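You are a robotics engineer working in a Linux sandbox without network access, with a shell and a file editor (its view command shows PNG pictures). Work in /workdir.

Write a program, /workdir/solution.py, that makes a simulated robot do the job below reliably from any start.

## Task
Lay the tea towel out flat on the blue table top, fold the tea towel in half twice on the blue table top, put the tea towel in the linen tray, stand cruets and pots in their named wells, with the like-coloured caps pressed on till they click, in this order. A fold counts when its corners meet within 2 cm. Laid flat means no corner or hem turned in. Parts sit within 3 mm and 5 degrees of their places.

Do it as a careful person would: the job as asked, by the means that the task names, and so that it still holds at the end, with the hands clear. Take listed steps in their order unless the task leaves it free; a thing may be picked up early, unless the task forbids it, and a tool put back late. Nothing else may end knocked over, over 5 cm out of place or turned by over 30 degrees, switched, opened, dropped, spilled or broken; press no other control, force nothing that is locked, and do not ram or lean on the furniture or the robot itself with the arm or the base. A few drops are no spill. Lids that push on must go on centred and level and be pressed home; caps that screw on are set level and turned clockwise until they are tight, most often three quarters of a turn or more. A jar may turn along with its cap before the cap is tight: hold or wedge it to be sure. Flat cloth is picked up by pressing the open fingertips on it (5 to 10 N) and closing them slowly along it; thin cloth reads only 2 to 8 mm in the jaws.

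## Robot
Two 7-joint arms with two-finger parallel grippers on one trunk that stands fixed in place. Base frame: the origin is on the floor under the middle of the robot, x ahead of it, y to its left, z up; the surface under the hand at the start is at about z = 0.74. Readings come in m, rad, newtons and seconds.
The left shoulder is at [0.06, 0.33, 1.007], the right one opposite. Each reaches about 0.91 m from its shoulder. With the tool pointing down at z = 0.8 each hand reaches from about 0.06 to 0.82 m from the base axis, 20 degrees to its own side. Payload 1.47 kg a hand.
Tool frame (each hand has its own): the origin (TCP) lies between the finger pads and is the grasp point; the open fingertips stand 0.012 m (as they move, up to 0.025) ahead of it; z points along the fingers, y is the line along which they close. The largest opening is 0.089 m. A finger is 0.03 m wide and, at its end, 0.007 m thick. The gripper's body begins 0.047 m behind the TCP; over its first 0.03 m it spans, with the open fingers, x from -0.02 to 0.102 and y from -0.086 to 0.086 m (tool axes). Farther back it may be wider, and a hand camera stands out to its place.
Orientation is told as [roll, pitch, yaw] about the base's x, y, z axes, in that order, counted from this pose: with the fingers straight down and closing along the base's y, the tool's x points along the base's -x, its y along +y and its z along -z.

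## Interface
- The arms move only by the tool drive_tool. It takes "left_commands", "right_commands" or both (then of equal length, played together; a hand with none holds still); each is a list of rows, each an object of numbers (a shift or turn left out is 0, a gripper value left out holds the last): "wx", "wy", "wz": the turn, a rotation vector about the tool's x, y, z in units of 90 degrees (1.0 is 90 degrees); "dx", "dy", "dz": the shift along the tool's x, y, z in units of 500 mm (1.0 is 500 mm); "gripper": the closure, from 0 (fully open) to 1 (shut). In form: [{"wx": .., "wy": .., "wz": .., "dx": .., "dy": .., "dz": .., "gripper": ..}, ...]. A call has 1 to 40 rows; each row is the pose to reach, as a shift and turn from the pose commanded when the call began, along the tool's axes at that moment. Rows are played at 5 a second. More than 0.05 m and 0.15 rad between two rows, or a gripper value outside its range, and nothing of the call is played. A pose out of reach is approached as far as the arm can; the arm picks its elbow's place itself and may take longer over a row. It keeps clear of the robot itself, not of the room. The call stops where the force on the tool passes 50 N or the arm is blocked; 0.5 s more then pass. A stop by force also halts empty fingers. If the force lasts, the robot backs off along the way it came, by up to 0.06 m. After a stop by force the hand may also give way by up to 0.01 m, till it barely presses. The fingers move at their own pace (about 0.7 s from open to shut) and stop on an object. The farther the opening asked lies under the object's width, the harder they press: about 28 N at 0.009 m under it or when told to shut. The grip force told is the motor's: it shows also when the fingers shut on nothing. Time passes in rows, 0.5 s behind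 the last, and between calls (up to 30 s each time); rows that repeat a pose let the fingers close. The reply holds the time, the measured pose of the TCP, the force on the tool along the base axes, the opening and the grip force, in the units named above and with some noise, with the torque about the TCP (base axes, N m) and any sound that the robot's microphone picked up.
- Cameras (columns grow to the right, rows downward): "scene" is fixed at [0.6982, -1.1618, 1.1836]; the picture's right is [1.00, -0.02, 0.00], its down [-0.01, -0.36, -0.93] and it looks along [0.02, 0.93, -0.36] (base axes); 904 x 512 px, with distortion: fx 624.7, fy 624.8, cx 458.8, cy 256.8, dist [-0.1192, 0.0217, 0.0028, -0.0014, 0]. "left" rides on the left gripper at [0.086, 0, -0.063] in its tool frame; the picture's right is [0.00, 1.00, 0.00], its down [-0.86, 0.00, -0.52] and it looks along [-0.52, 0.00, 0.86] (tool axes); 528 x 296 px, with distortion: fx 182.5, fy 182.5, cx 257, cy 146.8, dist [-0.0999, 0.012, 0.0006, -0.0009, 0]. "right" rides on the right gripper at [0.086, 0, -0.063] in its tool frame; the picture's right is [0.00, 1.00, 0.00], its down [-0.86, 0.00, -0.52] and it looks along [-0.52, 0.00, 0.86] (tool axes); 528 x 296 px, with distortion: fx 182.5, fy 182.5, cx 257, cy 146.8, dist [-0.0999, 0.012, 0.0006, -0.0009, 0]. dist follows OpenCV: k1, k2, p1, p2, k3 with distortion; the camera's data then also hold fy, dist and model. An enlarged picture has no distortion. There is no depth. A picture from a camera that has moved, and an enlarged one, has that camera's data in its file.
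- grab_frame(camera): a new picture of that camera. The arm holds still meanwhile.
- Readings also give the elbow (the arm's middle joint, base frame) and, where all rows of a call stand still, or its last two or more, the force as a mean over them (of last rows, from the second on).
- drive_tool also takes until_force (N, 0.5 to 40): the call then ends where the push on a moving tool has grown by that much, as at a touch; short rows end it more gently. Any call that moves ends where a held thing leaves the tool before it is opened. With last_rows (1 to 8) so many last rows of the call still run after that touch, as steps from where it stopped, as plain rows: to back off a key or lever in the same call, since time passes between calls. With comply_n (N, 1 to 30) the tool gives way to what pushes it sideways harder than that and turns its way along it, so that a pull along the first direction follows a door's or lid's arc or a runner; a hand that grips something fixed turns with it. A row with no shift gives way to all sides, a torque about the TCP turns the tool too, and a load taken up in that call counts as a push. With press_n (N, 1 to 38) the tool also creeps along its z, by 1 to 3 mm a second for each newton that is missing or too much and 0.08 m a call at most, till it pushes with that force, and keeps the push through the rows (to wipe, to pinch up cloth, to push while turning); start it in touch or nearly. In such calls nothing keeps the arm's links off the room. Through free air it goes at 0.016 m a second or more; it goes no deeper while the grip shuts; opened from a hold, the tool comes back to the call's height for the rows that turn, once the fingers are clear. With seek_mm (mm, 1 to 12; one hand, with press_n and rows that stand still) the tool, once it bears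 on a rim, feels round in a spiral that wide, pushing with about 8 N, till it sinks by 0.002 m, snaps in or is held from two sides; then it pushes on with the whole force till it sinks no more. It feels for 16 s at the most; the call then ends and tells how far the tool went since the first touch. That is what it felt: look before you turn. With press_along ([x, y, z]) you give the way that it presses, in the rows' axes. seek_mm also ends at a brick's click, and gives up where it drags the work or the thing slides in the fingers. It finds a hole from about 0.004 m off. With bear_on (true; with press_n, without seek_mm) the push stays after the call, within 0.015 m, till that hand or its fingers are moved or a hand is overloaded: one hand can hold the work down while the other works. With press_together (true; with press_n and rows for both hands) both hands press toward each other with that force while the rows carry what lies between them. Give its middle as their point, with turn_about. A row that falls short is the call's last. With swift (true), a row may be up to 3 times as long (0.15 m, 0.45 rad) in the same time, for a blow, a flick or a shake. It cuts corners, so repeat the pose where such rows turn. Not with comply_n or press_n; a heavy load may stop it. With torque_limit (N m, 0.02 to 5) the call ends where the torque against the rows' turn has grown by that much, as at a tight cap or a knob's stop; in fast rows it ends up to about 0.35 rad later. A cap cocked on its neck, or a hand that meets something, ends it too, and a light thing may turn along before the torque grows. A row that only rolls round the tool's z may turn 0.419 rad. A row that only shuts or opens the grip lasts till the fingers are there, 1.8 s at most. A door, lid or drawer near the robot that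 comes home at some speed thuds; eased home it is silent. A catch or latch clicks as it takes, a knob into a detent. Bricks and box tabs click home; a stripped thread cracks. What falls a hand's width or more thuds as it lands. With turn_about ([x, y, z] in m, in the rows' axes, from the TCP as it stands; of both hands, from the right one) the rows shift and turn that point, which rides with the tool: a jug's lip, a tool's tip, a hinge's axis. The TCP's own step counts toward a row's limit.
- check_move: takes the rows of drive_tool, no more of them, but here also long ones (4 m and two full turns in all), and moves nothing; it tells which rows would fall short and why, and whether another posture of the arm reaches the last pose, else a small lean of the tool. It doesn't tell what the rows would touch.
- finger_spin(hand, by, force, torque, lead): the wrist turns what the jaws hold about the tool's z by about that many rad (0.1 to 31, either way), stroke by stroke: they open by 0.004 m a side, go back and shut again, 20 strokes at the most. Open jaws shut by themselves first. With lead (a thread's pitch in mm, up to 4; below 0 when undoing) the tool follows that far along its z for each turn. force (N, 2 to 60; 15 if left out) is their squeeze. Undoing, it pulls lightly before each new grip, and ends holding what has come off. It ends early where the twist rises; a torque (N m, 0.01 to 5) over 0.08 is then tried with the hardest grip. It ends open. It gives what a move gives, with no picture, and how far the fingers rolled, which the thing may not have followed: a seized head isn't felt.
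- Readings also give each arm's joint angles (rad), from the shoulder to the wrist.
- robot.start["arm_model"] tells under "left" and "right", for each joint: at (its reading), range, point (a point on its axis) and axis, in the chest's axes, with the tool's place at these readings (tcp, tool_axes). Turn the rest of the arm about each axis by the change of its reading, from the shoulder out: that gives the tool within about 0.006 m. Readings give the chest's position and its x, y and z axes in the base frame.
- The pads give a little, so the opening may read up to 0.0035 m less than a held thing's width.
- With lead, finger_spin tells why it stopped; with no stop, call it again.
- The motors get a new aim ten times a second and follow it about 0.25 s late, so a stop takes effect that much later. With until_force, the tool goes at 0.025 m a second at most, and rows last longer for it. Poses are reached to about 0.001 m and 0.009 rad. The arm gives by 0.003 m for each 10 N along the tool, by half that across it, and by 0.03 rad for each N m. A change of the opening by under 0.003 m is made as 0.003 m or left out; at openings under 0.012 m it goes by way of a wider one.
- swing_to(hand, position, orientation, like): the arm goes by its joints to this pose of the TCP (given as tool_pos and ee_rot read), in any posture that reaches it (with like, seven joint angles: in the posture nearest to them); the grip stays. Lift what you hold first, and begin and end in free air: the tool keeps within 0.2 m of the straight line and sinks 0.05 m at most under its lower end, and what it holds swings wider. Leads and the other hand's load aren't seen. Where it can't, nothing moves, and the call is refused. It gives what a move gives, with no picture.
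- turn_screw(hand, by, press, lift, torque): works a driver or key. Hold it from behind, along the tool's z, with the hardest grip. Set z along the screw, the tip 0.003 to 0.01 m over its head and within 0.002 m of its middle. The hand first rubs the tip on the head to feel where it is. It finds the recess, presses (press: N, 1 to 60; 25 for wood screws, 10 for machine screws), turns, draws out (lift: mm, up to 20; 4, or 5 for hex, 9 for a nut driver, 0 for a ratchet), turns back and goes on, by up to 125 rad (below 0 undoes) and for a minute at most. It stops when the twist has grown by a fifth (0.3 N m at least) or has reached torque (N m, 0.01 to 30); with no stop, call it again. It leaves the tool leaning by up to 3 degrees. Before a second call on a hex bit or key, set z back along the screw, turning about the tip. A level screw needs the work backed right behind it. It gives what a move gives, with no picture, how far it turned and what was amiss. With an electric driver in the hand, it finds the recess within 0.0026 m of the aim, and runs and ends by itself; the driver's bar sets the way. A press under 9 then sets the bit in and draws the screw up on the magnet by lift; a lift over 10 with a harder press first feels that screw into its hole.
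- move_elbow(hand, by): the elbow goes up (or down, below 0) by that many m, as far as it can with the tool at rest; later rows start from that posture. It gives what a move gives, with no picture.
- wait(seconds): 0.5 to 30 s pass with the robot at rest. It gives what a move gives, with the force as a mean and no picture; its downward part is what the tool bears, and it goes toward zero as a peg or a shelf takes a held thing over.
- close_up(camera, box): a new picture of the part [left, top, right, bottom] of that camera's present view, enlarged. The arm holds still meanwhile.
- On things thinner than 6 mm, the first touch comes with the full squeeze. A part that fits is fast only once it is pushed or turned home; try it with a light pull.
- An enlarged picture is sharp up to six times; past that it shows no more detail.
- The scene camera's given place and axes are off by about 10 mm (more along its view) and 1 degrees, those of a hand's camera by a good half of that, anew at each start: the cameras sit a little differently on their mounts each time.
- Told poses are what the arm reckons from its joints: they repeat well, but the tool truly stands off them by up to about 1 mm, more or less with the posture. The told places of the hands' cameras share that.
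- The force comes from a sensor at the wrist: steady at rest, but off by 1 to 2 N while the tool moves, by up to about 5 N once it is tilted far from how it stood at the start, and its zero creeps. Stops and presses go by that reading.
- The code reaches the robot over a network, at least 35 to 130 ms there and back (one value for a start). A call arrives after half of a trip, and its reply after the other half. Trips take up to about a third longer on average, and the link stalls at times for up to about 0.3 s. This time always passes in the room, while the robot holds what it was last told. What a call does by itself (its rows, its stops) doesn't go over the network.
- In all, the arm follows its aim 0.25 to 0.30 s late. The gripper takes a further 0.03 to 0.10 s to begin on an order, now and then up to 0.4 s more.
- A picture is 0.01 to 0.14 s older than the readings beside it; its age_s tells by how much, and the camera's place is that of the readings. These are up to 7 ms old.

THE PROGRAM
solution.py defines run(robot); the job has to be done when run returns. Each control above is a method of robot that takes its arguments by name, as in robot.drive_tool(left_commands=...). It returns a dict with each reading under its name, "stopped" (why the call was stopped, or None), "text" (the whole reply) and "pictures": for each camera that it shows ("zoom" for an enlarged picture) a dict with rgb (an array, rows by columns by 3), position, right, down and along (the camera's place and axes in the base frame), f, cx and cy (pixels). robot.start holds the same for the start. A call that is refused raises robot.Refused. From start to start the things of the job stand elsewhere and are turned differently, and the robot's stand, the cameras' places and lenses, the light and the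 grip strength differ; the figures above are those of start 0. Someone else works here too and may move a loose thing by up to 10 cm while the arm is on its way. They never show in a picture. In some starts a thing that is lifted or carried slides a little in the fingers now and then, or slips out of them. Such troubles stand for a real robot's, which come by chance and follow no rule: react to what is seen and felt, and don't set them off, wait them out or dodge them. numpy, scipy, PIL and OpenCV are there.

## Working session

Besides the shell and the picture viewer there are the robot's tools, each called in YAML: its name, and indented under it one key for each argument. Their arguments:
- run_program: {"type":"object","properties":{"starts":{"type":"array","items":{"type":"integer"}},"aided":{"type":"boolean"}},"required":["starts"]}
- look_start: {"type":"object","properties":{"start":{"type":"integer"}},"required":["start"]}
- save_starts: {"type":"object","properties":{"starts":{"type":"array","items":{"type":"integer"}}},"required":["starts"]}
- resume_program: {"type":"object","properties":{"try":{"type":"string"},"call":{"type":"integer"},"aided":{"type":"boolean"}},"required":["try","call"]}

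Start 0 reads:
t: 0.0
left_tool_pos: [0.5393, 0.0332, 1.0304]
left_ee_rot: [0.0, 0.0, 0.0]
left_force: [0.0, 0.0, 0.0]
left_ft_torque: [0.0, 0.0, 0.0]
left_finger_gap: 0.0887
left_grip_force: 0.1
left_joint angles: [0.093, 0.346, 0.574, 1.473, -0.188, 1.379, -2.466]
left_elbow: [0.1972, 0.289, 1.2681]
right_tool_pos: [0.4361, -0.367, 0.9984]
right_ee_rot: [0.0, 0.0, -0.002]
right_force: [0.0, 0.0, 0.0]
right_ft_torque: [0.0, 0.0, 0.0]
right_finger_gap: 0.0887
right_grip_force: 0.1
right_joint angles: [-0.965, -0.464, 0.744, 2.269, 0.326, 1.243, 2.756]
right_elbow: [0.0342, -0.2298, 1.286]
chest position: [-0.0002, -0.0, 1.0071]
chest axes: [[1.0, 0.0, 0.0], [0.0, 1.0, 0.0], [0.0, 0.0, 1.0]]
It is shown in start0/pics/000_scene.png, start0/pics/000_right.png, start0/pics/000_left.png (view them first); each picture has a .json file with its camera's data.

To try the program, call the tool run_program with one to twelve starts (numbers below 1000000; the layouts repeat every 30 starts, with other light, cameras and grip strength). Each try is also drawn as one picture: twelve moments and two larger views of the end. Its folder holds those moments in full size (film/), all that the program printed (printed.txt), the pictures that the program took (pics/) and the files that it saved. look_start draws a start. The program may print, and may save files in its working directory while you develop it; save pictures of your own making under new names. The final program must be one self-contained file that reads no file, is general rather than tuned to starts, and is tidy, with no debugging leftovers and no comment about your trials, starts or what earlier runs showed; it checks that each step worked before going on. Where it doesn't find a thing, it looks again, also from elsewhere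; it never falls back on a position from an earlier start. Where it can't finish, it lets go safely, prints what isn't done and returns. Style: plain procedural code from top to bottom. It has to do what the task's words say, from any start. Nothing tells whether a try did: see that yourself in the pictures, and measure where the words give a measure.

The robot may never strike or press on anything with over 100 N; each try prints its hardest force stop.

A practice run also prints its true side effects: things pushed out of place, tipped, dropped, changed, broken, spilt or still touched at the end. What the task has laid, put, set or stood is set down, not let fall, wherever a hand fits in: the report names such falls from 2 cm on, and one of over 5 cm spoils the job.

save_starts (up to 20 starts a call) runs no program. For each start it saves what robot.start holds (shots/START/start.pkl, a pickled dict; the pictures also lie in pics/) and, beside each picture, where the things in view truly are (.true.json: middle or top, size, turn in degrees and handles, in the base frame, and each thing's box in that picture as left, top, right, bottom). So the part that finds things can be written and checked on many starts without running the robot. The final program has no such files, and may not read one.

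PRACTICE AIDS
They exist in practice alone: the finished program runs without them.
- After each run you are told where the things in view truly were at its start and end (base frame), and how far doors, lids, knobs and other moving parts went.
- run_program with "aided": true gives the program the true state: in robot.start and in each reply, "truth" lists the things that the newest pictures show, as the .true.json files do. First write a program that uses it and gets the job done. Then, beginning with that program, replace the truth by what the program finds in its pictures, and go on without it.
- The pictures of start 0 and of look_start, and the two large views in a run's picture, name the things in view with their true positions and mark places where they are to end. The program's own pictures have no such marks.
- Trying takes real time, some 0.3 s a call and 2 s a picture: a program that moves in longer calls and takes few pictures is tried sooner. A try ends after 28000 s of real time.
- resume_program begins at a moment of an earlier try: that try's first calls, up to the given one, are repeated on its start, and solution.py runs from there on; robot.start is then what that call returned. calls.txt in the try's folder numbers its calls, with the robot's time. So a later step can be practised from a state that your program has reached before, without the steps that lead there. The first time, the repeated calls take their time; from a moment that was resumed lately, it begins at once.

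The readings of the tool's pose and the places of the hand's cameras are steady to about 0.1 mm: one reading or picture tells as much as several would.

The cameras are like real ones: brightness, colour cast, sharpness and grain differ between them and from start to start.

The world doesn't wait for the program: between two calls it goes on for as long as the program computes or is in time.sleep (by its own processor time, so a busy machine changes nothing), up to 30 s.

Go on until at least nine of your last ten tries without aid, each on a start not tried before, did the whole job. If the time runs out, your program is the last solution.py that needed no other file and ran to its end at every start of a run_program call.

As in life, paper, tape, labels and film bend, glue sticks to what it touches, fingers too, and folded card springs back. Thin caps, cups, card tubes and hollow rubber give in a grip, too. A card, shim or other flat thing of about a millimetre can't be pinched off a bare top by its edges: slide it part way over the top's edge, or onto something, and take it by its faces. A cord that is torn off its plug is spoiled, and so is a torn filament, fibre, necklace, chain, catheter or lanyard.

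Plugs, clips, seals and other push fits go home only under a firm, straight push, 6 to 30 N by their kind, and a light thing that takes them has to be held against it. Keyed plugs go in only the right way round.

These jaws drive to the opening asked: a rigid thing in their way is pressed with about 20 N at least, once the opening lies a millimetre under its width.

```bash
cd /workdir; ls -laR . | head -50; cat start0/pics/*.json; nproc; free -g; python3 -c "import sys,numpy,scipy,cv2,PIL;print(sys.version,numpy.__version__,scipy.__version__,cv2.__version__,PIL.__version__)"
```

```text
.:
total 16
drwxr-xr-x  4 agent agent 4096 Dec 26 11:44 .
drwxr-xr-x 22 root  root  4096 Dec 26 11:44 ..
drwxr-xr-x  2 agent agent 4096 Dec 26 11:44 pics
drwxr-xr-x  3 agent agent 4096 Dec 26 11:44 start0

./pics:
total 8
drwxr-xr-x 2 agent agent 4096 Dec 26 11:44 .
drwxr-xr-x 4 agent agent 4096 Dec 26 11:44 ..

./start0:
total 12
drwxr-xr-x 3 agent agent 4096 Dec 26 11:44 .
drwxr-xr-x 4 agent agent 4096 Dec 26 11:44 ..
drwxr-xr-x 2 agent agent 4096 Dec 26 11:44 pics

./start0/pics:
total 1124
drwxr-xr-x 2 agent agent   4096 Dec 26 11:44 .
drwxr-xr-x 3 agent agent   4096 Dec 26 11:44 ..
-rw-r--r-- 1 agent agent    273 Jan  1  1970 000_left.json
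-rw-r--r-- 1 agent agent 234839 Jan  1  1970 000_left.png
-rw-r--r-- 1 agent agent    274 Jan  1  1970 000_right.json
-rw-r--r-- 1 agent agent 259594 Jan  1  1970 000_right.png
-rw-r--r-- 1 agent agent    276 Jan  1  1970 000_scene.json
-rw-r--r-- 1 agent agent 627066 Jan  1  1970 000_scene.png
{"position": [0.4538, 0.0332, 1.0947], "right": [-0.0003, 1.0, -0.0007], "down": [0.8555, 0.0006, 0.518], "along": [0.518, -0.0005, -0.8555], "f": 182.5, "cx": 257.0, "cy": 146.8, "fy": 182.5, "dist": [-0.0999, 0.012, 0.0006, -0.0009, 0], "model": "radial", "age_s": 0.032}{"position": [0.3505, -0.3675, 1.0619], "right": [0.001, 1.0, 0.0004], "down": [0.8553, -0.0011, 0.5181], "along": [0.5181, -0.0002, -0.8553], "f": 182.5, "cx": 257.0, "cy": 146.8, "fy": 182.5, "dist": [-0.0999, 0.012, 0.0006, -0.0009, 0], "model": "radial", "age_s": 0.021}{"position": [0.6982, -1.1618, 1.1836], "right": [0.9998, -0.0214, 0.0], "down": [-0.0077, -0.3585, -0.9335], "along": [0.02, 0.9333, -0.3586], "f": 624.7, "cx": 458.8, "cy": 256.8, "fy": 624.8, "dist": [-0.1192, 0.0217, 0.0028, -0.0014, 0], "model": "radial", "age_s": 0.063}2
               total        used        free      shared  buff/cache   available
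Mem:               3           0           3           0           0           3
Swap:              0           0           0
3.13.15 (main, Aug  5 2026, 12:25:43) [GCC 15.3.0] 2.3.5 1.16.1 4.12.0 12.3.0
```

View /workdir/start0/pics/000_scene.png

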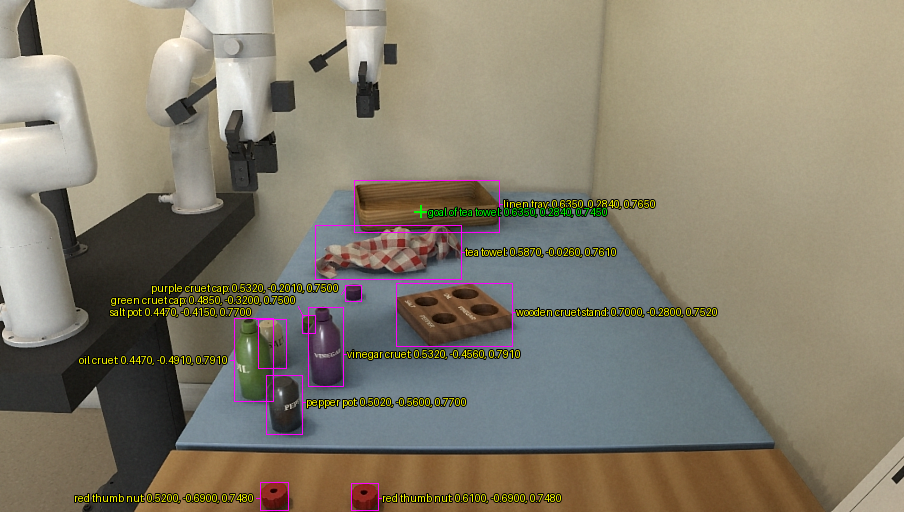

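View /workdir/start0/pics/000_left.png

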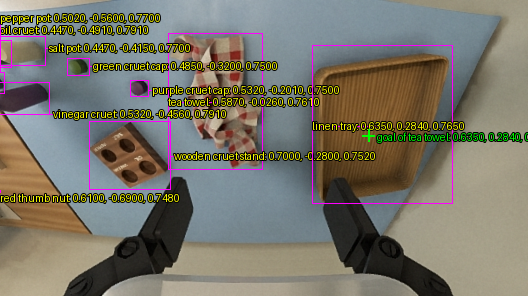

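View /workdir/start0/pics/000_right.png

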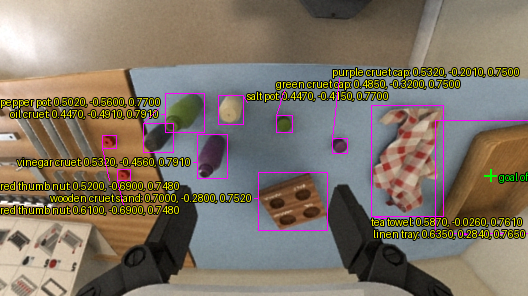

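save_starts:
  starts: [0,1,2,3,4,5,6,7,8,9,10,11,12,13,14,15,16,17,18,19]

```text
shots/0: start.pkl, pics/000_scene.true.json, pics/000_right.true.json, pics/000_left.true.json
shots/1: start.pkl, pics/000_scene.true.json, pics/000_right.true.json, pics/000_left.true.json
shots/2: start.pkl, pics/000_scene.true.json, pics/000_right.true.json, pics/000_left.true.json
shots/3: start.pkl, pics/000_scene.true.json, pics/000_right.true.json, pics/000_left.true.json
shots/4: start.pkl, pics/000_scene.true.json, pics/000_right.true.json, pics/000_left.true.json
shots/5: start.pkl, pics/000_scene.true.json, pics/000_right.true.json, pics/000_left.true.json
shots/6: start.pkl, pics/000_scene.true.json, pics/000_right.true.json, pics/000_left.true.json
shots/7: start.pkl, pics/000_scene.true.json, pics/000_right.true.json, pics/000_left.true.json
shots/8: start.pkl, pics/000_scene.true.json, pics/000_right.true.json, pics/000_left.true.json
shots/9: start.pkl, pics/000_scene.true.json, pics/000_right.true.json, pics/000_left.true.json
shots/10: start.pkl, pics/000_scene.true.json, pics/000_right.true.json, pics/000_left.true.json
shots/11: start.pkl, pics/000_scene.true.json, pics/000_right.true.json, pics/000_left.true.json
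shots/12: start.pkl, pics/000_scene.true.json, pics/000_right.true.json, pics/000_left.true.json
shots/13: start.pkl, pics/000_scene.true.json, pics/000_right.true.json, pics/000_left.true.json
shots/14: start.pkl, pics/000_scene.true.json, pics/000_right.true.json, pics/000_left.true.json
shots/15: start.pkl, pics/000_scene.true.json, pics/000_right.true.json, pics/000_left.true.json
shots/16: start.pkl, pics/000_scene.true.json, pics/000_right.true.json, pics/000_left.true.json
shots/17: start.pkl, pics/000_scene.true.json, pics/000_right.true.json, pics/000_left.true.json
shots/18: start.pkl, pics/000_scene.true.json, pics/000_right.true.json, pics/000_left.true.json
shots/19: start.pkl, pics/000_scene.true.json, pics/000_right.true.json, pics/000_left.true.json
```

look_start:
  start: 1

```text
t: 0.0
left_tool_pos: [0.4356, 0.1569, 1.0188]
left_ee_rot: [0.0, 0.0, 0.0]
left_force: [0.0, 0.0, 0.0]
left_ft_torque: [0.0, 0.0, 0.0]
left_finger_gap: 0.0888
left_grip_force: 0.1
left_joint angles: [0.693, -0.222, -0.237, 2.119, -0.056, 1.239, -2.663]
left_elbow: [0.0559, 0.349, 1.304]
right_tool_pos: [0.319, -0.6354, 1.089]
right_ee_rot: [0.0, 0.002, 0.002]
right_force: [0.0, 0.0, 0.0]
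right_ft_torque: [0.0, 0.0, 0.0]
right_finger_gap: 0.0888
right_grip_force: 0.1
right_joint angles: [-1.005, -0.264, 0.119, 1.963, 0.03, 1.442, 2.244]
right_elbow: [0.051, -0.305, 1.303]
chest position: [-0.0, 0.0001, 1.0071]
chest axes: [[1.0, 0.0, 0.0], [0.0, 1.0, 0.0], [0.0, 0.0, 1.0]]
pictures: runs/002_start1/pics/000_scene.png, runs/002_start1/pics/000_right.png, runs/002_start1/pics/000_left.png
```

```bash
cd /workdir; cat shots/0/pics/000_scene.true.json; echo; python3 -c "
import pickle
s=pickle.load(open('shots/0/start.pkl','rb'))
for k,v in s.items():
    if k=='pictures':
        for c,p in v.items(): print(c,{a:(b if a!='rgb' else b.shape) for a,b in p.items()})
    else: print(k,repr(v))
"
```

```text
{"time_s": 0.0, "things": [{"name": "tea towel", "centre": [0.587, -0.026, 0.761], "corners": [[0.446, 0.006, 0.748], [0.467, -0.121, 0.747], [0.717, -0.022, 0.742], [0.718, 0.033, 0.746]], "top_z": 0.813, "own_corners": [[0.717, -0.022, 0.742], [0.633, 0.023, 0.741], [0.48, -0.128, 0.743], [0.536, -0.037, 0.765]], "lies_open": 0.2, "box": [315, 225, 461, 279]}, {"name": "blue table top", "top": [0.73, -0.05, 0.74], "size": [1.09, 0.69], "yaw": 90.0}, {"name": "linen tray", "top": [0.635, 0.284, 0.745], "size": [0.31, 0.23], "yaw": -169.0}, {"name": "wooden cruet stand", "centre": [0.7, -0.28, 0.752], "size": [0.132, 0.14, 0.024], "yaw": -64.0, "tilt": 0, "foot_top_z": [0.74, 0.764], "box": [396, 283, 512, 346]}, {"name": "oil cruet", "centre": [0.447, -0.491, 0.791], "size": [0.042, 0.042, 0.102], "yaw": -36.0, "tilt": 0, "foot_top_z": [0.74, 0.842], "box": [234, 318, 273, 401]}, {"name": "vinegar cruet", "centre": [0.532, -0.456, 0.791], "size": [0.042, 0.042, 0.102], "yaw": 26.0, "tilt": 0, "foot_top_z": [0.74, 0.842], "box": [308, 307, 343, 386]}, {"name":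 "salt pot", "centre": [0.447, -0.415, 0.77], "size": [0.036, 0.036, 0.06], "yaw": 53.0, "tilt": 0, "foot_top_z": [0.74, 0.8], "box": [258, 319, 286, 368]}, {"name": "pepper pot", "centre": [0.502, -0.56, 0.77], "size": [0.036, 0.036, 0.06], "yaw": 71.0, "tilt": 0, "foot_top_z": [0.74, 0.8], "box": [266, 375, 302, 434]}, {"name": "green cruet cap", "centre": [0.485, -0.32, 0.75], "size": [0.027, 0.027, 0.02], "yaw": 74.0, "tilt": 0, "foot_top_z": [0.74, 0.76], "box": [302, 315, 315, 333]}, {"name": "purple cruet cap", "centre": [0.532, -0.201, 0.75], "size": [0.027, 0.027, 0.02], "yaw": -57.0, "tilt": 0, "foot_top_z": [0.74, 0.76], "box": [345, 285, 361, 301]}, {"name": "linen tray", "centre": [0.635, 0.284, 0.765], "size": [0.32, 0.24, 0.05], "yaw": -169.0, "tilt": 0, "foot_top_z": [0.74, 0.79], "box": [354, 180, 499, 232]}, {"name": "red thumb nut", "centre": [0.52, -0.69, 0.748], "size": [0.026, 0.026, 0.016], "yaw": 90.0, "tilt": 0, "foot_top_z": [0.74, 0.756], "box": [260, 482, 288, 510]}, {"name": "red thumb nut", "centre": [0.61, -0.69, 0.748], "size": [0.026, 0.026, 0.016], "yaw": 90.0, "tilt": 0, "foot_top_z": [0.74, 0.756], "box": [351, 483, 378, 510]}]}
stopped None
text 't: 0.0\nleft_tool_pos: [0.5393, 0.0332, 1.0304]\nleft_ee_rot: [0.0, 0.0, 0.0]\nleft_force: [0.0, 0.0, 0.0]\nleft_ft_torque: [0.0, 0.0, 0.0]\nleft_finger_gap: 0.0887\nleft_grip_force: 0.1\nleft_joint angles: [0.093, 0.346, 0.574, 1.473, -0.188, 1.379, -2.466]\nleft_elbow: [0.1972, 0.289, 1.2681]\nright_tool_pos: [0.4361, -0.367, 0.9984]\nright_ee_rot: [0.0, 0.0, -0.002]\nright_force: [0.0, 0.0, 0.0]\nright_ft_torque: [0.0, 0.0, 0.0]\nright_finger_gap: 0.0887\nright_grip_force: 0.1\nright_joint angles: [-0.965, -0.464, 0.744, 2.269, 0.326, 1.243, 2.756]\nright_elbow: [0.0342, -0.2298, 1.286]\nchest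 position: [-0.0002, -0.0, 1.0071]\nchest axes: [[1.0, 0.0, 0.0], [0.0, 1.0, 0.0], [0.0, 0.0, 1.0]]'
t 0.0
left_tool_pos [0.5393, 0.0332, 1.0304]
left_ee_rot [0.0, 0.0, 0.0]
left_force [0.0, 0.0, 0.0]
left_ft_torque [0.0, 0.0, 0.0]
left_finger_gap 0.0887
left_grip_force 0.1
left_joint angles [0.093, 0.346, 0.574, 1.473, -0.188, 1.379, -2.466]
left_elbow [0.1972, 0.289, 1.2681]
right_tool_pos [0.4361, -0.367, 0.9984]
right_ee_rot [0.0, 0.0, -0.002]
right_force [0.0, 0.0, 0.0]
right_ft_torque [0.0, 0.0, 0.0]
right_finger_gap 0.0887
right_grip_force 0.1
right_joint angles [-0.965, -0.464, 0.744, 2.269, 0.326, 1.243, 2.756]
right_elbow [0.0342, -0.2298, 1.286]
chest position [-0.0002, -0.0, 1.0071]
chest axes [[1.0, 0.0, 0.0], [0.0, 1.0, 0.0], [0.0, 0.0, 1.0]]
scene {'position': array([ 0.6982, -1.1618,  1.1836]), 'right': array([ 0.9998, -0.0214,  0.    ]), 'down': array([-0.0077, -0.3585, -0.9335]), 'along': array([ 0.02  ,  0.9333, -0.3586]), 'f': 624.7, 'cx': 458.8, 'cy': 256.8, 'fy': 624.8, 'dist': array([-0.1192,  0.0217,  0.0028, -0.0014,  0.    ]), 'model': 'radial', 'age_s': 0.063, 'rgb': (512, 904, 3)}
right {'position': array([ 0.3505, -0.3675,  1.0619]), 'right': array([1.e-03, 1.e+00, 4.e-04]), 'down': array([ 0.8553, -0.0011,  0.5181]), 'along': array([ 5.181e-01, -2.000e-04, -8.553e-01]), 'f': 182.5, 'cx': 257.0, 'cy': 146.8, 'fy': 182.5, 'dist': array([-0.0999,  0.012 ,  0.0006, -0.0009,  0.    ]), 'model': 'radial', 'age_s': 0.021, 'rgb': (296, 528, 3)}
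left {'position': array([0.4538, 0.0332, 1.0947]), 'right': array([-3.e-04,  1.e+00, -7.e-04]), 'down': array([8.555e-01, 6.000e-04, 5.180e-01]), 'along': array([ 5.180e-01, -5.000e-04, -8.555e-01]), 'f': 182.5, 'cx': 257.0, 'cy': 146.8, 'fy': 182.5, 'dist': array([-0.0999,  0.012 ,  0.0006, -0.0009,  0.    ]), 'model': 'radial', 'age_s': 0.032, 'rgb': (296, 528, 3)}
arm_model {'left': {'at': [0.09198, 0.34505, 0.57421, 1.47323, -0.18797, 1.37864, -2.46598], 'range': [[-3.05433, 3.05433], [-2.02458, 2.05949], [-3.05433, 3.05433], [-0.05236, 3.15905], [-3.05433, 3.05433], [-1.65806, 3.10669], [-3.05433, 3.05433]], 'point': [[0.06, 0.33, 0.0], [0.06, 0.33, 0.0], [0.1587, 0.3209, 0.2757], [0.1974, 0.2887, 0.2608], [0.4802, 0.0807, 0.2701], [0.4802, 0.0807, 0.2701], [0.5395, 0.0332, 0.1731]], 'axis': [[0.0, 0.0, -1.0], [0.0919, 0.9958, 0.0], [-0.3368, 0.0311, -0.9411], [0.5862, 0.7891, -0.1837], [-0.7661, 0.6136, 0.191], [0.6251, 0.7805, -0.0004], [0.0003, 0.0003, 1.0]], 'slides': [False, False, False, False, False, False, False], 'tcp': [0.5394, 0.0332, 0.0233], 'tool_axes': [[-1.0, -0.0003, 0.0003], [-0.0003, 1.0, -0.0003], [-0.0003, -0.0003, -1.0]]}, 'right': {'at': [-0.96604, -0.46443, 0.74334, 2.26963, 0.3269, 1.2425, 2.7557], 'range': [[-3.05433, 3.05433], [-2.02458, 2.05949], [-3.05433, 3.05433], [-0.05236, 3.15905], [-3.05433, 3.05433], [-1.65806, 3.10669], [-3.05433, 3.05433]], 'point': [[0.06, -0.33, 0.0], [0.06, -0.33, 0.0], [-0.0146, -0.222, 0.262], [0.0343, -0.2303, 0.2793], [0.3658, -0.3385, 0.2382], [0.3658, -0.3385, 0.2382], [0.4362, -0.3671, 0.1412]], 'axis': [[0.0, 0.0, 1.0], [0.8226, 0.5686, 0.0], [-0.2547, 0.3685, 0.8941], [0.2616, 0.9163, -0.3031], [0.8766, -0.357, -0.3227], [0.3774, 0.9261, 0.0008], [0.0001, 0.0008, -1.0]], 'slides': [False, False, False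, False, False, False, False], 'tcp': [0.4362, -0.367, -0.0086], 'tool_axes': [[-1.0, 0.001, -0.0001], [0.001, 1.0, 0.0008], [0.0001, 0.0008, -1.0]]}}
```

save_starts:
  starts: [20,21,22,23,24,25,26,27,28,29]

```text
shots/20: start.pkl, pics/000_scene.true.json, pics/000_right.true.json, pics/000_left.true.json
shots/21: start.pkl, pics/000_scene.true.json, pics/000_right.true.json, pics/000_left.true.json
shots/22: start.pkl, pics/000_scene.true.json, pics/000_right.true.json, pics/000_left.true.json
shots/23: start.pkl, pics/000_scene.true.json, pics/000_right.true.json, pics/000_left.true.json
shots/24: start.pkl, pics/000_scene.true.json, pics/000_right.true.json, pics/000_left.true.json
shots/25: start.pkl, pics/000_scene.true.json, pics/000_right.true.json, pics/000_left.true.json
shots/26: start.pkl, pics/000_scene.true.json, pics/000_right.true.json, pics/000_left.true.json
shots/27: start.pkl, pics/000_scene.true.json, pics/000_right.true.json, pics/000_left.true.json
shots/28: start.pkl, pics/000_scene.true.json, pics/000_right.true.json, pics/000_left.true.json
shots/29: start.pkl, pics/000_scene.true.json, pics/000_right.true.json, pics/000_left.true.json
```

View /workdir/runs/002_start1/pics/000_scene.png

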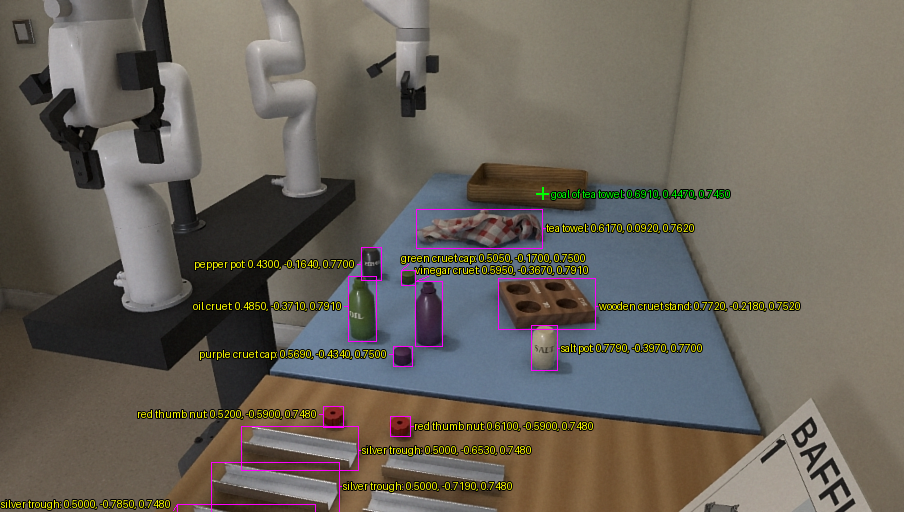

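```bash
cd /workdir; cat > tab.py <<'E'
import json,pickle,numpy as np
for s in range(30):
    th={}
    for c in ['scene','left','right']:
        for t in json.load(open(f'shots/{s}/pics/000_{c}.true.json'))['things']:
            k=t['name']+('_top' if 'top' in t else '')
            th.setdefault(k,t)
    st=pickle.load(open(f'shots/{s}/start.pkl','rb'))
    print('==',s,'L',st['left_tool_pos'],'R',st['right_tool_pos'],'cam',st['pictures']['scene']['position'],'chest',st['chest position'])
    for k,t in th.items():
        if any(w in k for w in ['thumb','trough']): continue
        print('  ',k,{a:b for a,b in t.items() if a not in('name','box','tilt','foot_top_z','corners')})
E
python3 tab.py | head -150
python3 - <<'E'
import cv2,numpy as np
for g in range(3):
    ims=[cv2.resize(cv2.imread(f'/workdir/shots/{s}/pics/000_scene.png'),(603,341)) for s in range(g*10,g*10+10)]
    ims+= [np.zeros_like(ims[0])]*2
    cv2.imwrite(f'/workdir/m{g}.png',np.vstack([np.hstack(ims[i*3:i*3+3]) for i in range(4)]))
E
```

```text
== 0 L [0.5393, 0.0332, 1.0304] R [0.4361, -0.367, 0.9984] cam [ 0.6982 -1.1618  1.1836] chest [-0.0002, -0.0, 1.0071]
   tea towel {'centre': [0.587, -0.026, 0.761], 'top_z': 0.813, 'own_corners': [[0.717, -0.022, 0.742], [0.633, 0.023, 0.741], [0.48, -0.128, 0.743], [0.536, -0.037, 0.765]], 'lies_open': 0.2}
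   blue table top_top {'top': [0.73, -0.05, 0.74], 'size': [1.09, 0.69], 'yaw': 90.0}
   linen tray_top {'top': [0.635, 0.284, 0.745], 'size': [0.31, 0.23], 'yaw': -169.0}
   wooden cruet stand {'centre': [0.7, -0.28, 0.752], 'size': [0.132, 0.14, 0.024], 'yaw': -64.0}
   oil cruet {'centre': [0.447, -0.491, 0.791], 'size': [0.042, 0.042, 0.102], 'yaw': -36.0}
   vinegar cruet {'centre': [0.532, -0.456, 0.791], 'size': [0.042, 0.042, 0.102], 'yaw': 26.0}
   salt pot {'centre': [0.447, -0.415, 0.77], 'size': [0.036, 0.036, 0.06], 'yaw': 53.0}
   pepper pot {'centre': [0.502, -0.56, 0.77], 'size': [0.036, 0.036, 0.06], 'yaw': 71.0}
   green cruet cap {'centre': [0.485, -0.32, 0.75], 'size': [0.027, 0.027, 0.02], 'yaw': 74.0}
   purple cruet cap {'centre': [0.532, -0.201, 0.75], 'size': [0.027, 0.027, 0.02], 'yaw': -57.0}
   linen tray {'centre': [0.635, 0.284, 0.765], 'size': [0.32, 0.24, 0.05], 'yaw': -169.0}
== 1 L [0.4356, 0.1569, 1.0188] R [0.319, -0.6354, 1.089] cam [ 0.7775 -1.1413  1.2469] chest [-0.0, 0.0001, 1.0071]
   tea towel {'centre': [0.617, 0.092, 0.762], 'top_z': 0.802, 'own_corners': [[0.741, 0.092, 0.742], [0.657, 0.135, 0.741], [0.49, 0.009, 0.776], [0.575, 0.096, 0.78]], 'lies_open': 0.18}
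   blue table top_top {'top': [0.73, 0.05, 0.74], 'size': [1.09, 0.69], 'yaw': 90.0}
   linen tray_top {'top': [0.691, 0.447, 0.745], 'size': [0.31, 0.23], 'yaw': 178.0}
   wooden cruet stand {'centre': [0.772, -0.218, 0.752], 'size': [0.132, 0.14, 0.024], 'yaw': 110.0}
   oil cruet {'centre': [0.485, -0.371, 0.791], 'size': [0.042, 0.042, 0.102], 'yaw': -10.0}
   vinegar cruet {'centre': [0.595, -0.367, 0.791], 'size': [0.042, 0.042, 0.102], 'yaw': -153.0}
   salt pot {'centre': [0.779, -0.397, 0.77], 'size': [0.036, 0.036, 0.06], 'yaw': 6.0}
   pepper pot {'centre': [0.43, -0.164, 0.77], 'size': [0.036, 0.036, 0.06], 'yaw': 32.0}
   green cruet cap {'centre': [0.505, -0.17, 0.75], 'size': [0.027, 0.027, 0.02], 'yaw': -157.0}
   purple cruet cap {'centre': [0.569, -0.434, 0.75], 'size': [0.027, 0.027, 0.02], 'yaw': -77.0}
== 2 L [0.4605, 0.0503, 0.9852] R [0.4639, -0.4283, 1.078] cam [ 0.117  -1.0048  1.1338] chest [-0.0001, 0.0001, 1.0071]
   tea towel {'centre': [0.581, -0.034, 0.762], 'top_z': 0.8, 'own_corners': [[0.698, -0.042, 0.741], [0.631, 0.011, 0.741], [0.455, -0.114, 0.741], [0.541, -0.016, 0.796]], 'lies_open': 0.19}
   blue table top_top {'top': [0.68, 0.0, 0.74], 'size': [1.09, 0.69], 'yaw': 90.0}
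   linen tray_top {'top': [0.63, 0.384, 0.745], 'size': [0.31, 0.23], 'yaw': 176.0}
   wooden cruet stand {'centre': [0.738, -0.421, 0.752], 'size': [0.132, 0.14, 0.024], 'yaw': 144.0}
   oil cruet {'centre': [0.618, -0.153, 0.791], 'size': [0.042, 0.042, 0.102], 'yaw': -157.0}
   vinegar cruet {'centre': [0.442, -0.494, 0.791], 'size': [0.042, 0.042, 0.102], 'yaw': 171.0}
   salt pot {'centre': [0.415, -0.425, 0.77], 'size': [0.036, 0.036, 0.06], 'yaw': 157.0}
   pepper pot {'centre': [0.45, -0.314, 0.77], 'size': [0.036, 0.036, 0.06], 'yaw': -113.0}
   green cruet cap {'centre': [0.458, -0.241, 0.75], 'size': [0.027, 0.027, 0.02], 'yaw': -139.0}
   purple cruet cap {'centre': [0.523, -0.406, 0.75], 'size': [0.027, 0.027, 0.02], 'yaw': 154.0}
   linen tray {'centre': [0.63, 0.384, 0.765], 'size': [0.32, 0.24, 0.05], 'yaw': 176.0}
== 3 L [0.3844, 0.0706, 1.056] R [0.4532, -0.3319, 1.0261] cam [ 0.5656 -1.0593  1.3073] chest [0.0, -0.0001, 1.007]
   tea towel {'centre': [0.542, 0.002, 0.76], 'top_z': 0.804, 'own_corners': [[0.653, 0.053, 0.742], [0.556, 0.077, 0.741], [0.479, -0.133, 0.744], [0.497, 0.016, 0.758]], 'lies_open': 0.19}
   blue table top_top {'top': [0.73, 0.0, 0.74], 'size': [1.09, 0.69], 'yaw': 90.0}
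   linen tray_top {'top': [0.672, 0.352, 0.745], 'size': [0.31, 0.23], 'yaw': -157.0}
   wooden cruet stand {'centre': [0.814, -0.314, 0.752], 'size': [0.132, 0.14, 0.024], 'yaw': -67.0}
   oil cruet {'centre': [0.555, -0.322, 0.791], 'size': [0.042, 0.042, 0.102], 'yaw': -89.0}
   vinegar cruet {'centre': [0.535, -0.169, 0.791], 'size': [0.042, 0.042, 0.102], 'yaw': -104.0}
   salt pot {'centre': [0.416, -0.474, 0.77], 'size': [0.036, 0.036, 0.06], 'yaw': 164.0}
   pepper pot {'centre': [0.611, -0.409, 0.77], 'size': [0.036, 0.036, 0.06], 'yaw': 161.0}
   green cruet cap {'centre': [0.682, -0.153, 0.75], 'size': [0.027, 0.027, 0.02], 'yaw': 85.0}
   purple cruet cap {'centre': [0.518, -0.236, 0.75], 'size': [0.027, 0.027, 0.02], 'yaw': 163.0}
== 4 L [0.4618, 0.022, 1.061] R [0.4301, -0.4085, 0.9957] cam [ 0.5784 -1.1965  1.0866] chest [-0.0, -0.0, 1.007]
   tea towel {'centre': [0.581, -0.077, 0.76], 'top_z': 0.809, 'own_corners': [[0.7, -0.074, 0.743], [0.62, -0.029, 0.741], [0.474, -0.183, 0.749], [0.532, -0.075, 0.779]], 'lies_open': 0.2}
   blue table top_top {'top': [0.68, -0.05, 0.74], 'size': [1.09, 0.69], 'yaw': 90.0}
   linen tray_top {'top': [0.518, 0.336, 0.745], 'size': [0.31, 0.23], 'yaw': 176.0}
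   wooden cruet stand {'centre': [0.682, -0.293, 0.752], 'size': [0.132, 0.14, 0.024], 'yaw': 78.0}
   oil cruet {'centre': [0.489, -0.485, 0.791], 'size': [0.042, 0.042, 0.102], 'yaw': 133.0}
   vinegar cruet {'centre': [0.389, -0.595, 0.791], 'size': [0.042, 0.042, 0.102], 'yaw': 31.0}
   salt pot {'centre': [0.625, -0.457, 0.77], 'size': [0.036, 0.036, 0.06], 'yaw': 13.0}
   pepper pot {'centre': [0.471, -0.286, 0.77], 'size': [0.036, 0.036, 0.06], 'yaw': -93.0}
   green cruet cap {'centre': [0.414, -0.479, 0.75], 'size': [0.027, 0.027, 0.02], 'yaw': -149.0}
   purple cruet cap {'centre': [0.531, -0.345, 0.75], 'size': [0.027, 0.027, 0.02], 'yaw': 52.0}
   linen tray {'centre': [0.518, 0.336, 0.765], 'size': [0.32, 0.24, 0.05], 'yaw': 176.0}
== 5 L [0.4536, 0.091, 0.9929] R [0.429, -0.2393, 1.0782] cam [ 0.6372 -1.0484  1.2495] chest [-0.0, 0.0, 1.0071]
   tea towel {'centre': [0.383, -0.003, 0.76], 'top_z': 0.805, 'own_corners': [[0.509, 0.019, 0.742], [0.419, 0.047, 0.741], [0.277, -0.126, 0.745], [0.336, -0.026, 0.758]], 'lies_open': 0.2}
   blue table top_top {'top': [0.58, 0.05, 0.74], 'size': [1.09, 0.69], 'yaw': 90.0}
   linen tray_top {'top': [0.564, 0.334, 0.745], 'size': [0.31, 0.23], 'yaw': -156.0}
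   wooden cruet stand {'centre': [0.679, -0.36, 0.752], 'size': [0.132, 0.14, 0.024], 'yaw': 118.0}
   oil cruet {'centre': [0.326, -0.401, 0.791], 'size': [0.042, 0.042, 0.102], 'yaw': 71.0}
   vinegar cruet {'centre': [0.297, -0.152, 0.791], 'size': [0.042, 0.042, 0.102], 'yaw': 153.0}
   salt pot {'centre': [0.468, -0.351, 0.77], 'size': [0.036, 0.036, 0.06], 'yaw': -114.0}
   pepper pot {'centre': [0.517, -0.095, 0.77], 'size': [0.036, 0.036, 0.06], 'yaw': -41.0}
   green cruet cap {'centre': [0.491, -0.227, 0.75], 'size': [0.027, 0.027, 0.02], 'yaw': 52.0}
   purple cruet cap {'centre': [0.343, -0.222, 0.75], 'size': [0.027, 0.027, 0.02], 'yaw': 53.0}
   linen tray {'centre': [0.564, 0.334, 0.765], 'size': [0.32, 0.24, 0.05], 'yaw': -156.0}
== 6 L [0.4578, 0.2014, 0.9927] R [0.3316, -0.6239, 1.0031] cam [ 0.5419 -1.1404  1.0839] chest [-0.0, 0.0001, 1.007]
   tea towel {'centre': [0.475, 0.108, 0.761], 'top_z': 0.806, 'own_corners': [[0.591, 0.144, 0.741], [0.503, 0.161, 0.741], [0.373, -0.015, 0.747], [0.403, 0.034, 0.749]], 'lies_open': 0.19}
   blue table top_top {'top': [0.63, 0.1, 0.74], 'size': [1.09, 0.69], 'yaw': 90.0}
   linen tray_top {'top': [0.504, 0.431, 0.745], 'size': [0.31, 0.23], 'yaw': 171.0}
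   wooden cruet stand {'centre': [0.742, -0.231, 0.752], 'size': [0.132, 0.14, 0.024], 'yaw': 2.0}
   oil cruet {'centre': [0.434, -0.136, 0.791], 'size': [0.042, 0.042, 0.102], 'yaw': 47.0}
   vinegar cruet {'centre': [0.588, -0.104, 0.791], 'size': [0.042, 0.042, 0.102], 'yaw': -161.0}
   salt pot {'centre': [0.386, -0.317, 0.77], 'size': [0.036, 0.036, 0.06], 'yaw': 1.0}
   pepper pot {'centre': [0.402, -0.404, 0.77], 'size': [0.036, 0.036, 0.06], 'yaw': -29.0}
   green cruet cap {'centre': [0.338, -0.265, 0.75], 'size': [0.027, 0.027, 0.02], 'yaw': -163.0}
   purple cruet cap {'centre': [0.586, -0.298, 0.75], 'size': [0.027, 0.027, 0.02], 'yaw': 115.0}
   linen tray {'centre': [0.504, 0.431, 0.765], 'size': [0.32, 0.24, 0.05], 'yaw': 171.0}
== 7 L [0.4506, 0.1058, 0.9868] R [0.4978, -0.2986, 1.0092] cam [-0.0139 -0.8207  1.2166] chest [0.0, -0.0, 1.007]
   tea towel {'centre': [0.634, 0.037, 0.758], 'top_z': 0.81, 'own_corners': [[0.765, 0.062, 0.741], [0.675, 0.086, 0.741], [0.514, -0.063, 0.777], [0.531, -0.071, 0.758]], 'lies_open': 0.22}
   blue table top_top {'top': [0.78, 0.05, 0.74], 'size': [1.09, 0.69], 'yaw': 90.0}
   linen tray_top {'top': [0.695, 0.412, 0.745], 'size': [0.31, 0.23], 'yaw': -174.0}
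   wooden cruet stand {'centre': [0.734, -0.323, 0.752], 'size': [0.132, 0.14, 0.024], 'yaw': -91.0}
   oil cruet {'centre': [0.601, -0.362, 0.791], 'size': [0.042, 0.042, 0.102], 'yaw': 176.0}
   vinegar cruet {'centre': [0.496, -0.307, 0.791], 'size': [0.042, 0.042, 0.102], 'yaw': 77.0}
   salt pot {'centre': [0.538, -0.413, 0.77], 'size': [0.036, 0.036, 0.06], 'yaw': -29.0}
   pepper pot {'centre': [0.613, -0.167, 0.77], 'size': [0.036, 0.036, 0.06], 'yaw': -3.0}
   green cruet cap {'centre': [0.635, -0.446, 0.75], 'size': [0.027, 0.027, 0.02], 'yaw': 177.0}
   purple cruet cap {'centre': [0.73, -0.172, 0.75], 'size': [0.027, 0.027, 0.02], 'yaw': 51.0}
== 8 L [0.3641, 0.1436, 1.0866] R [0.4044, -0.2251, 1.0682] cam [ 0.2118 -0.9399  1.2345] chest [-0.0001, -0.0001, 1.0072]
   tea towel {'centre': [0.497, 0.132, 0.762], 'top_z': 0.811, 'own_corners': [[0.614, 0.165, 0.743], [0.523, 0.195, 0.741], [0.409, 0.01, 0.746], [0.452, 0.121, 0.768]], 'lies_open': 0.2}
   blue table top_top {'top': [0.63, 0.1, 0.74], 'size': [1.09, 0.69], 'yaw': 90.0}
   linen tray_top {'top': [0.471, 0.424, 0.745], 'size': [0.31, 0.23], 'yaw': -178.0}
   wooden cruet stand {'centre': [0.759, -0.173, 0.752], 'size': [0.132, 0.14, 0.024], 'yaw': 89.0}
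   oil cruet {'centre': [0.636, -0.116, 0.791], 'size': [0.042, 0.042, 0.102], 'yaw': -167.0}
   vinegar cruet {'centre': [0.4, -0.195, 0.791], 'size': [0.042, 0.042, 0.102], 'yaw': 37.0}
   salt pot {'centre': [0.449, -0.091, 0.77], 'size': [0.036, 0.036, 0.06], 'yaw': 109.0}
   pepper pot {'centre': [0.315, -0.258, 0.77], 'size': [0.036, 0.036, 0.06], 'yaw': -142.0}
   green cruet cap {'centre': [0.677, -0.311, 0.75], 'size': [0.027, 0.027, 0.02], 'yaw': -151.0}
   purple cruet cap {'centre': [0.369, -0.371, 0.75], 'size': [0.027, 0.027, 0.02], 'yaw': -51.0}
   linen tray {'centre': [0.471, 0.424, 0.765], 'size': [0.32, 0.24, 0.05], 'yaw': -178.0}
== 9 L [0.5016, 0.0785, 0.9845] R [0.396, -0.3523, 1.0498] cam [ 0.699  -1.1334  1.3145] chest [-0.0002, 0.0, 1.0072]
   tea towel {'centre': [0.593, -0.04, 0.763], 'top_z': 0.81, 'own_corners': [[0.707, 0.007, 0.741], [0.616, 0.023, 0.741], [0.513, -0.166, 0.743], [0.54, -0.062, 0.757]], 'lies_open': 0.2}
   blue table top_top {'top': [0.73, -0.05, 0.74], 'size': [1.09, 0.69], 'yaw': 90.0}
   linen tray_top {'top': [0.66, 0.258, 0.745], 'size': [0.31, 0.23], 'yaw': 167.0}
   wooden cruet stand {'centre': [0.79, -0.399, 0.752], 'size': [0.132, 0.14, 0.024], 'yaw': 163.0}
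   oil cruet {'centre': [0.474, -0.32, 0.791], 'size': [0.042, 0.042, 0.102], 'yaw': 70.0}
   vinegar cruet {'centre': [0.445, -0.527, 0.791], 'size': [0.042, 0.042, 0.102], 'yaw': 10.0}
   salt pot {'centre': [0.607, -0.497, 0.77], 'size': [0.036, 0.036, 0.06], 'yaw': 98.0}
   pepper pot {'centre': [0.567, -0.28, 0.77], 'size': [0.036, 0.036, 0.06], 'yaw': -12.0}
   green cruet cap {'centre': [0.694, -0.263, 0.75], 'size': [0.027, 0.027, 0.02], 'yaw': -117.0}
   purple cruet cap {'centre': [0.66, -0.47, 0.75], 'size': [0.027, 0.027, 0.02], 'yaw': -3.0}
   linen tray {'centre': [0.66, 0.258, 0.765], 'size': [0.32, 0.24, 0.05], 'yaw': 167.0}
== 10 L [0.5105, 0.0965, 1.0329] R [0.4307, -0.2725, 1.0516] cam [ 0.7308 -1.0093  1.3192] chest [0.0001, -0.0, 1.0068]
   tea towel {'centre': [0.663, 0.05, 0.76], 'top_z': 0.809, 'own_corners': [[0.777, 0.065, 0.741], [0.7, 0.105, 0.741], [0.562, -0.065, 0.749], [0.634, 0.111, 0.748]], 'lies_open': 0.2}
   blue table top_top {'top': [0.73, 0.05, 0.74], 'size': [1.09, 0.69], 'yaw': 90.0}
   linen tray_top {'top': [0.612, 0.305, 0.745], 'size': [0.31, 0.23], 'yaw': -162.0}
   wooden cruet stand {'centre': [0.822, -0.363, 0.752], 'size': [0.132, 0.14, 0.024], 'yaw': -133.0}
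   oil cruet {'centre': [0.437, -0.225, 0.791], 'size': [0.042, 0.042, 0.102], 'yaw': -32.0}
   vinegar cruet {'centre': [0.591, -0.312, 0.791], 'size': [0.042, 0.042, 0.102], 'yaw': -79.0}
   salt pot {'centre': [0.486, -0.421, 0.77], 'size': [0.036, 0.036, 0.06], 'yaw': 101.0}
   pepper pot {'centre': [0.397, -0.394, 0.77], 'size': [0.036, 0.036, 0.06], 'yaw': -129.0}
   green cruet cap {'centre': [0.491, -0.36, 0.75], 'size': [0.027, 0.027, 0.02], 'yaw': 139.0}
   purple cruet cap {'centre': [0.553, -0.076, 0.75], 'size': [0.027, 0.027, 0.02], 'yaw': -76.0}
   linen tray {'centre': [0.612, 0.305, 0.765], 'size': [0.32, 0.24, 0.05], 'yaw': -162.0}
== 11 L [0.3846, 0.0741, 1.0882] R [0.378, -0.2664, 1.0662] cam [ 0.6861 -1.4268  1.3392] chest [-0.0001, -0.0001, 1.007]
   tea towel {'centre': [0.597, 0.001, 0.76], 'top_z': 0.803, 'own_corners': [[0.73, 0.019, 0.743], [0.642, 0.05, 0.741], [0.492, -0.109, 0.745], [0.503, -0.094, 0.749]], 'lies_open': 0.2}
   blue table top_top {'top': [0.73, 0.0, 0.74], 'size': [1.09, 0.69], 'yaw': 90.0}
   linen tray_top {'top': [0.675, 0.37, 0.745], 'size': [0.31, 0.23], 'yaw': 174.0}
   wooden cruet stand {'centre': [0.666, -0.408, 0.752], 'size': [0.132, 0.14, 0.024], 'yaw': 14.0}
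   oil cruet {'centre': [0.477, -0.34, 0.791], 'size': [0.042, 0.042, 0.102], 'yaw': 115.0}
   vinegar cruet {'centre': [0.563, -0.281, 0.791], 'size': [0.042, 0.042, 0.102], 'yaw': 100.0}
   salt pot {'centre': [0.523, -0.416, 0.77], 'size': [0.036, 0.036, 0.06], 'yaw': 80.0}
   pepper pot {'centre': [0.733, -0.216, 0.77], 'size': [0.036, 0.036, 0.06], 'yaw': -59.0}
   green cruet cap {'centre': [0.624, -0.247, 0.75], 'size': [0.027, 0.027, 0.02], 'yaw': 154.0}
   purple cruet cap {'centre': [0.448, -0.432, 0.75], 'size': [0.027, 0.027, 0.02], 'yaw': 9.0}
== 12 L [0.3909, 0.0256, 1.0785] R [0.37, -0.2789, 1.0927] cam [ 0.0942 -1.4195  1.2252] chest [0.0, 0.0002, 1.0072]
   tea towel {'centre': [0.556, -0.058, 0.759], 'top_z': 0.804, 'own_corners': [[0.676, -0.079, 0.741], [0.598, -0.031, 0.741], [0.411, -0.123, 0.741], [0.451, -0.112, 0.741]], 'lies_open': 0.19}
   blue table top_top {'top': [0.68, -0.05, 0.74], 'size': [1.09, 0.69], 'yaw': 90.0}
   linen tray_top {'top': [0.623, 0.226, 0.745], 'size': [0.31, 0.23], 'yaw': -155.0}
   wooden cruet stand {'centre': [0.82, -0.466, 0.752], 'size': [0.132, 0.14, 0.024], 'yaw': -88.0}
   oil cruet {'centre': [0.548, -0.543, 0.791], 'size': [0.042, 0.042, 0.102], 'yaw': 26.0}
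   vinegar cruet {'centre': [0.568, -0.238, 0.791], 'size': [0.042, 0.042, 0.102], 'yaw': 173.0}
   salt pot {'centre': [0.417, -0.557, 0.77], 'size': [0.036, 0.036, 0.06], 'yaw': -13.0}
   pepper pot {'centre': [0.376, -0.345, 0.77], 'size': [0.036, 0.036, 0.06], 'yaw': -36.0}
   green cruet cap {'centre': [0.637, -0.319, 0.75], 'size': [0.027, 0.027, 0.02], 'yaw': 86.0}Traceback (most recent call last):
  File "/workdir/tab.py", line 12, in <module>
    print('  ',k,{a:b for a,b in t.items() if a not in('name','box','tilt','foot_top_z','corners')})
    ~~~~~^^^^^^^^^^^^^^^^^^^^^^^^^^^^^^^^^^^^^^^^^^^^^^^^^^^^^^^^^^^^^^^^^^^^^^^^^^^^^^^^^^^^^^^^^^^
BrokenPipeError: [Errno 32] Broken pipe
```

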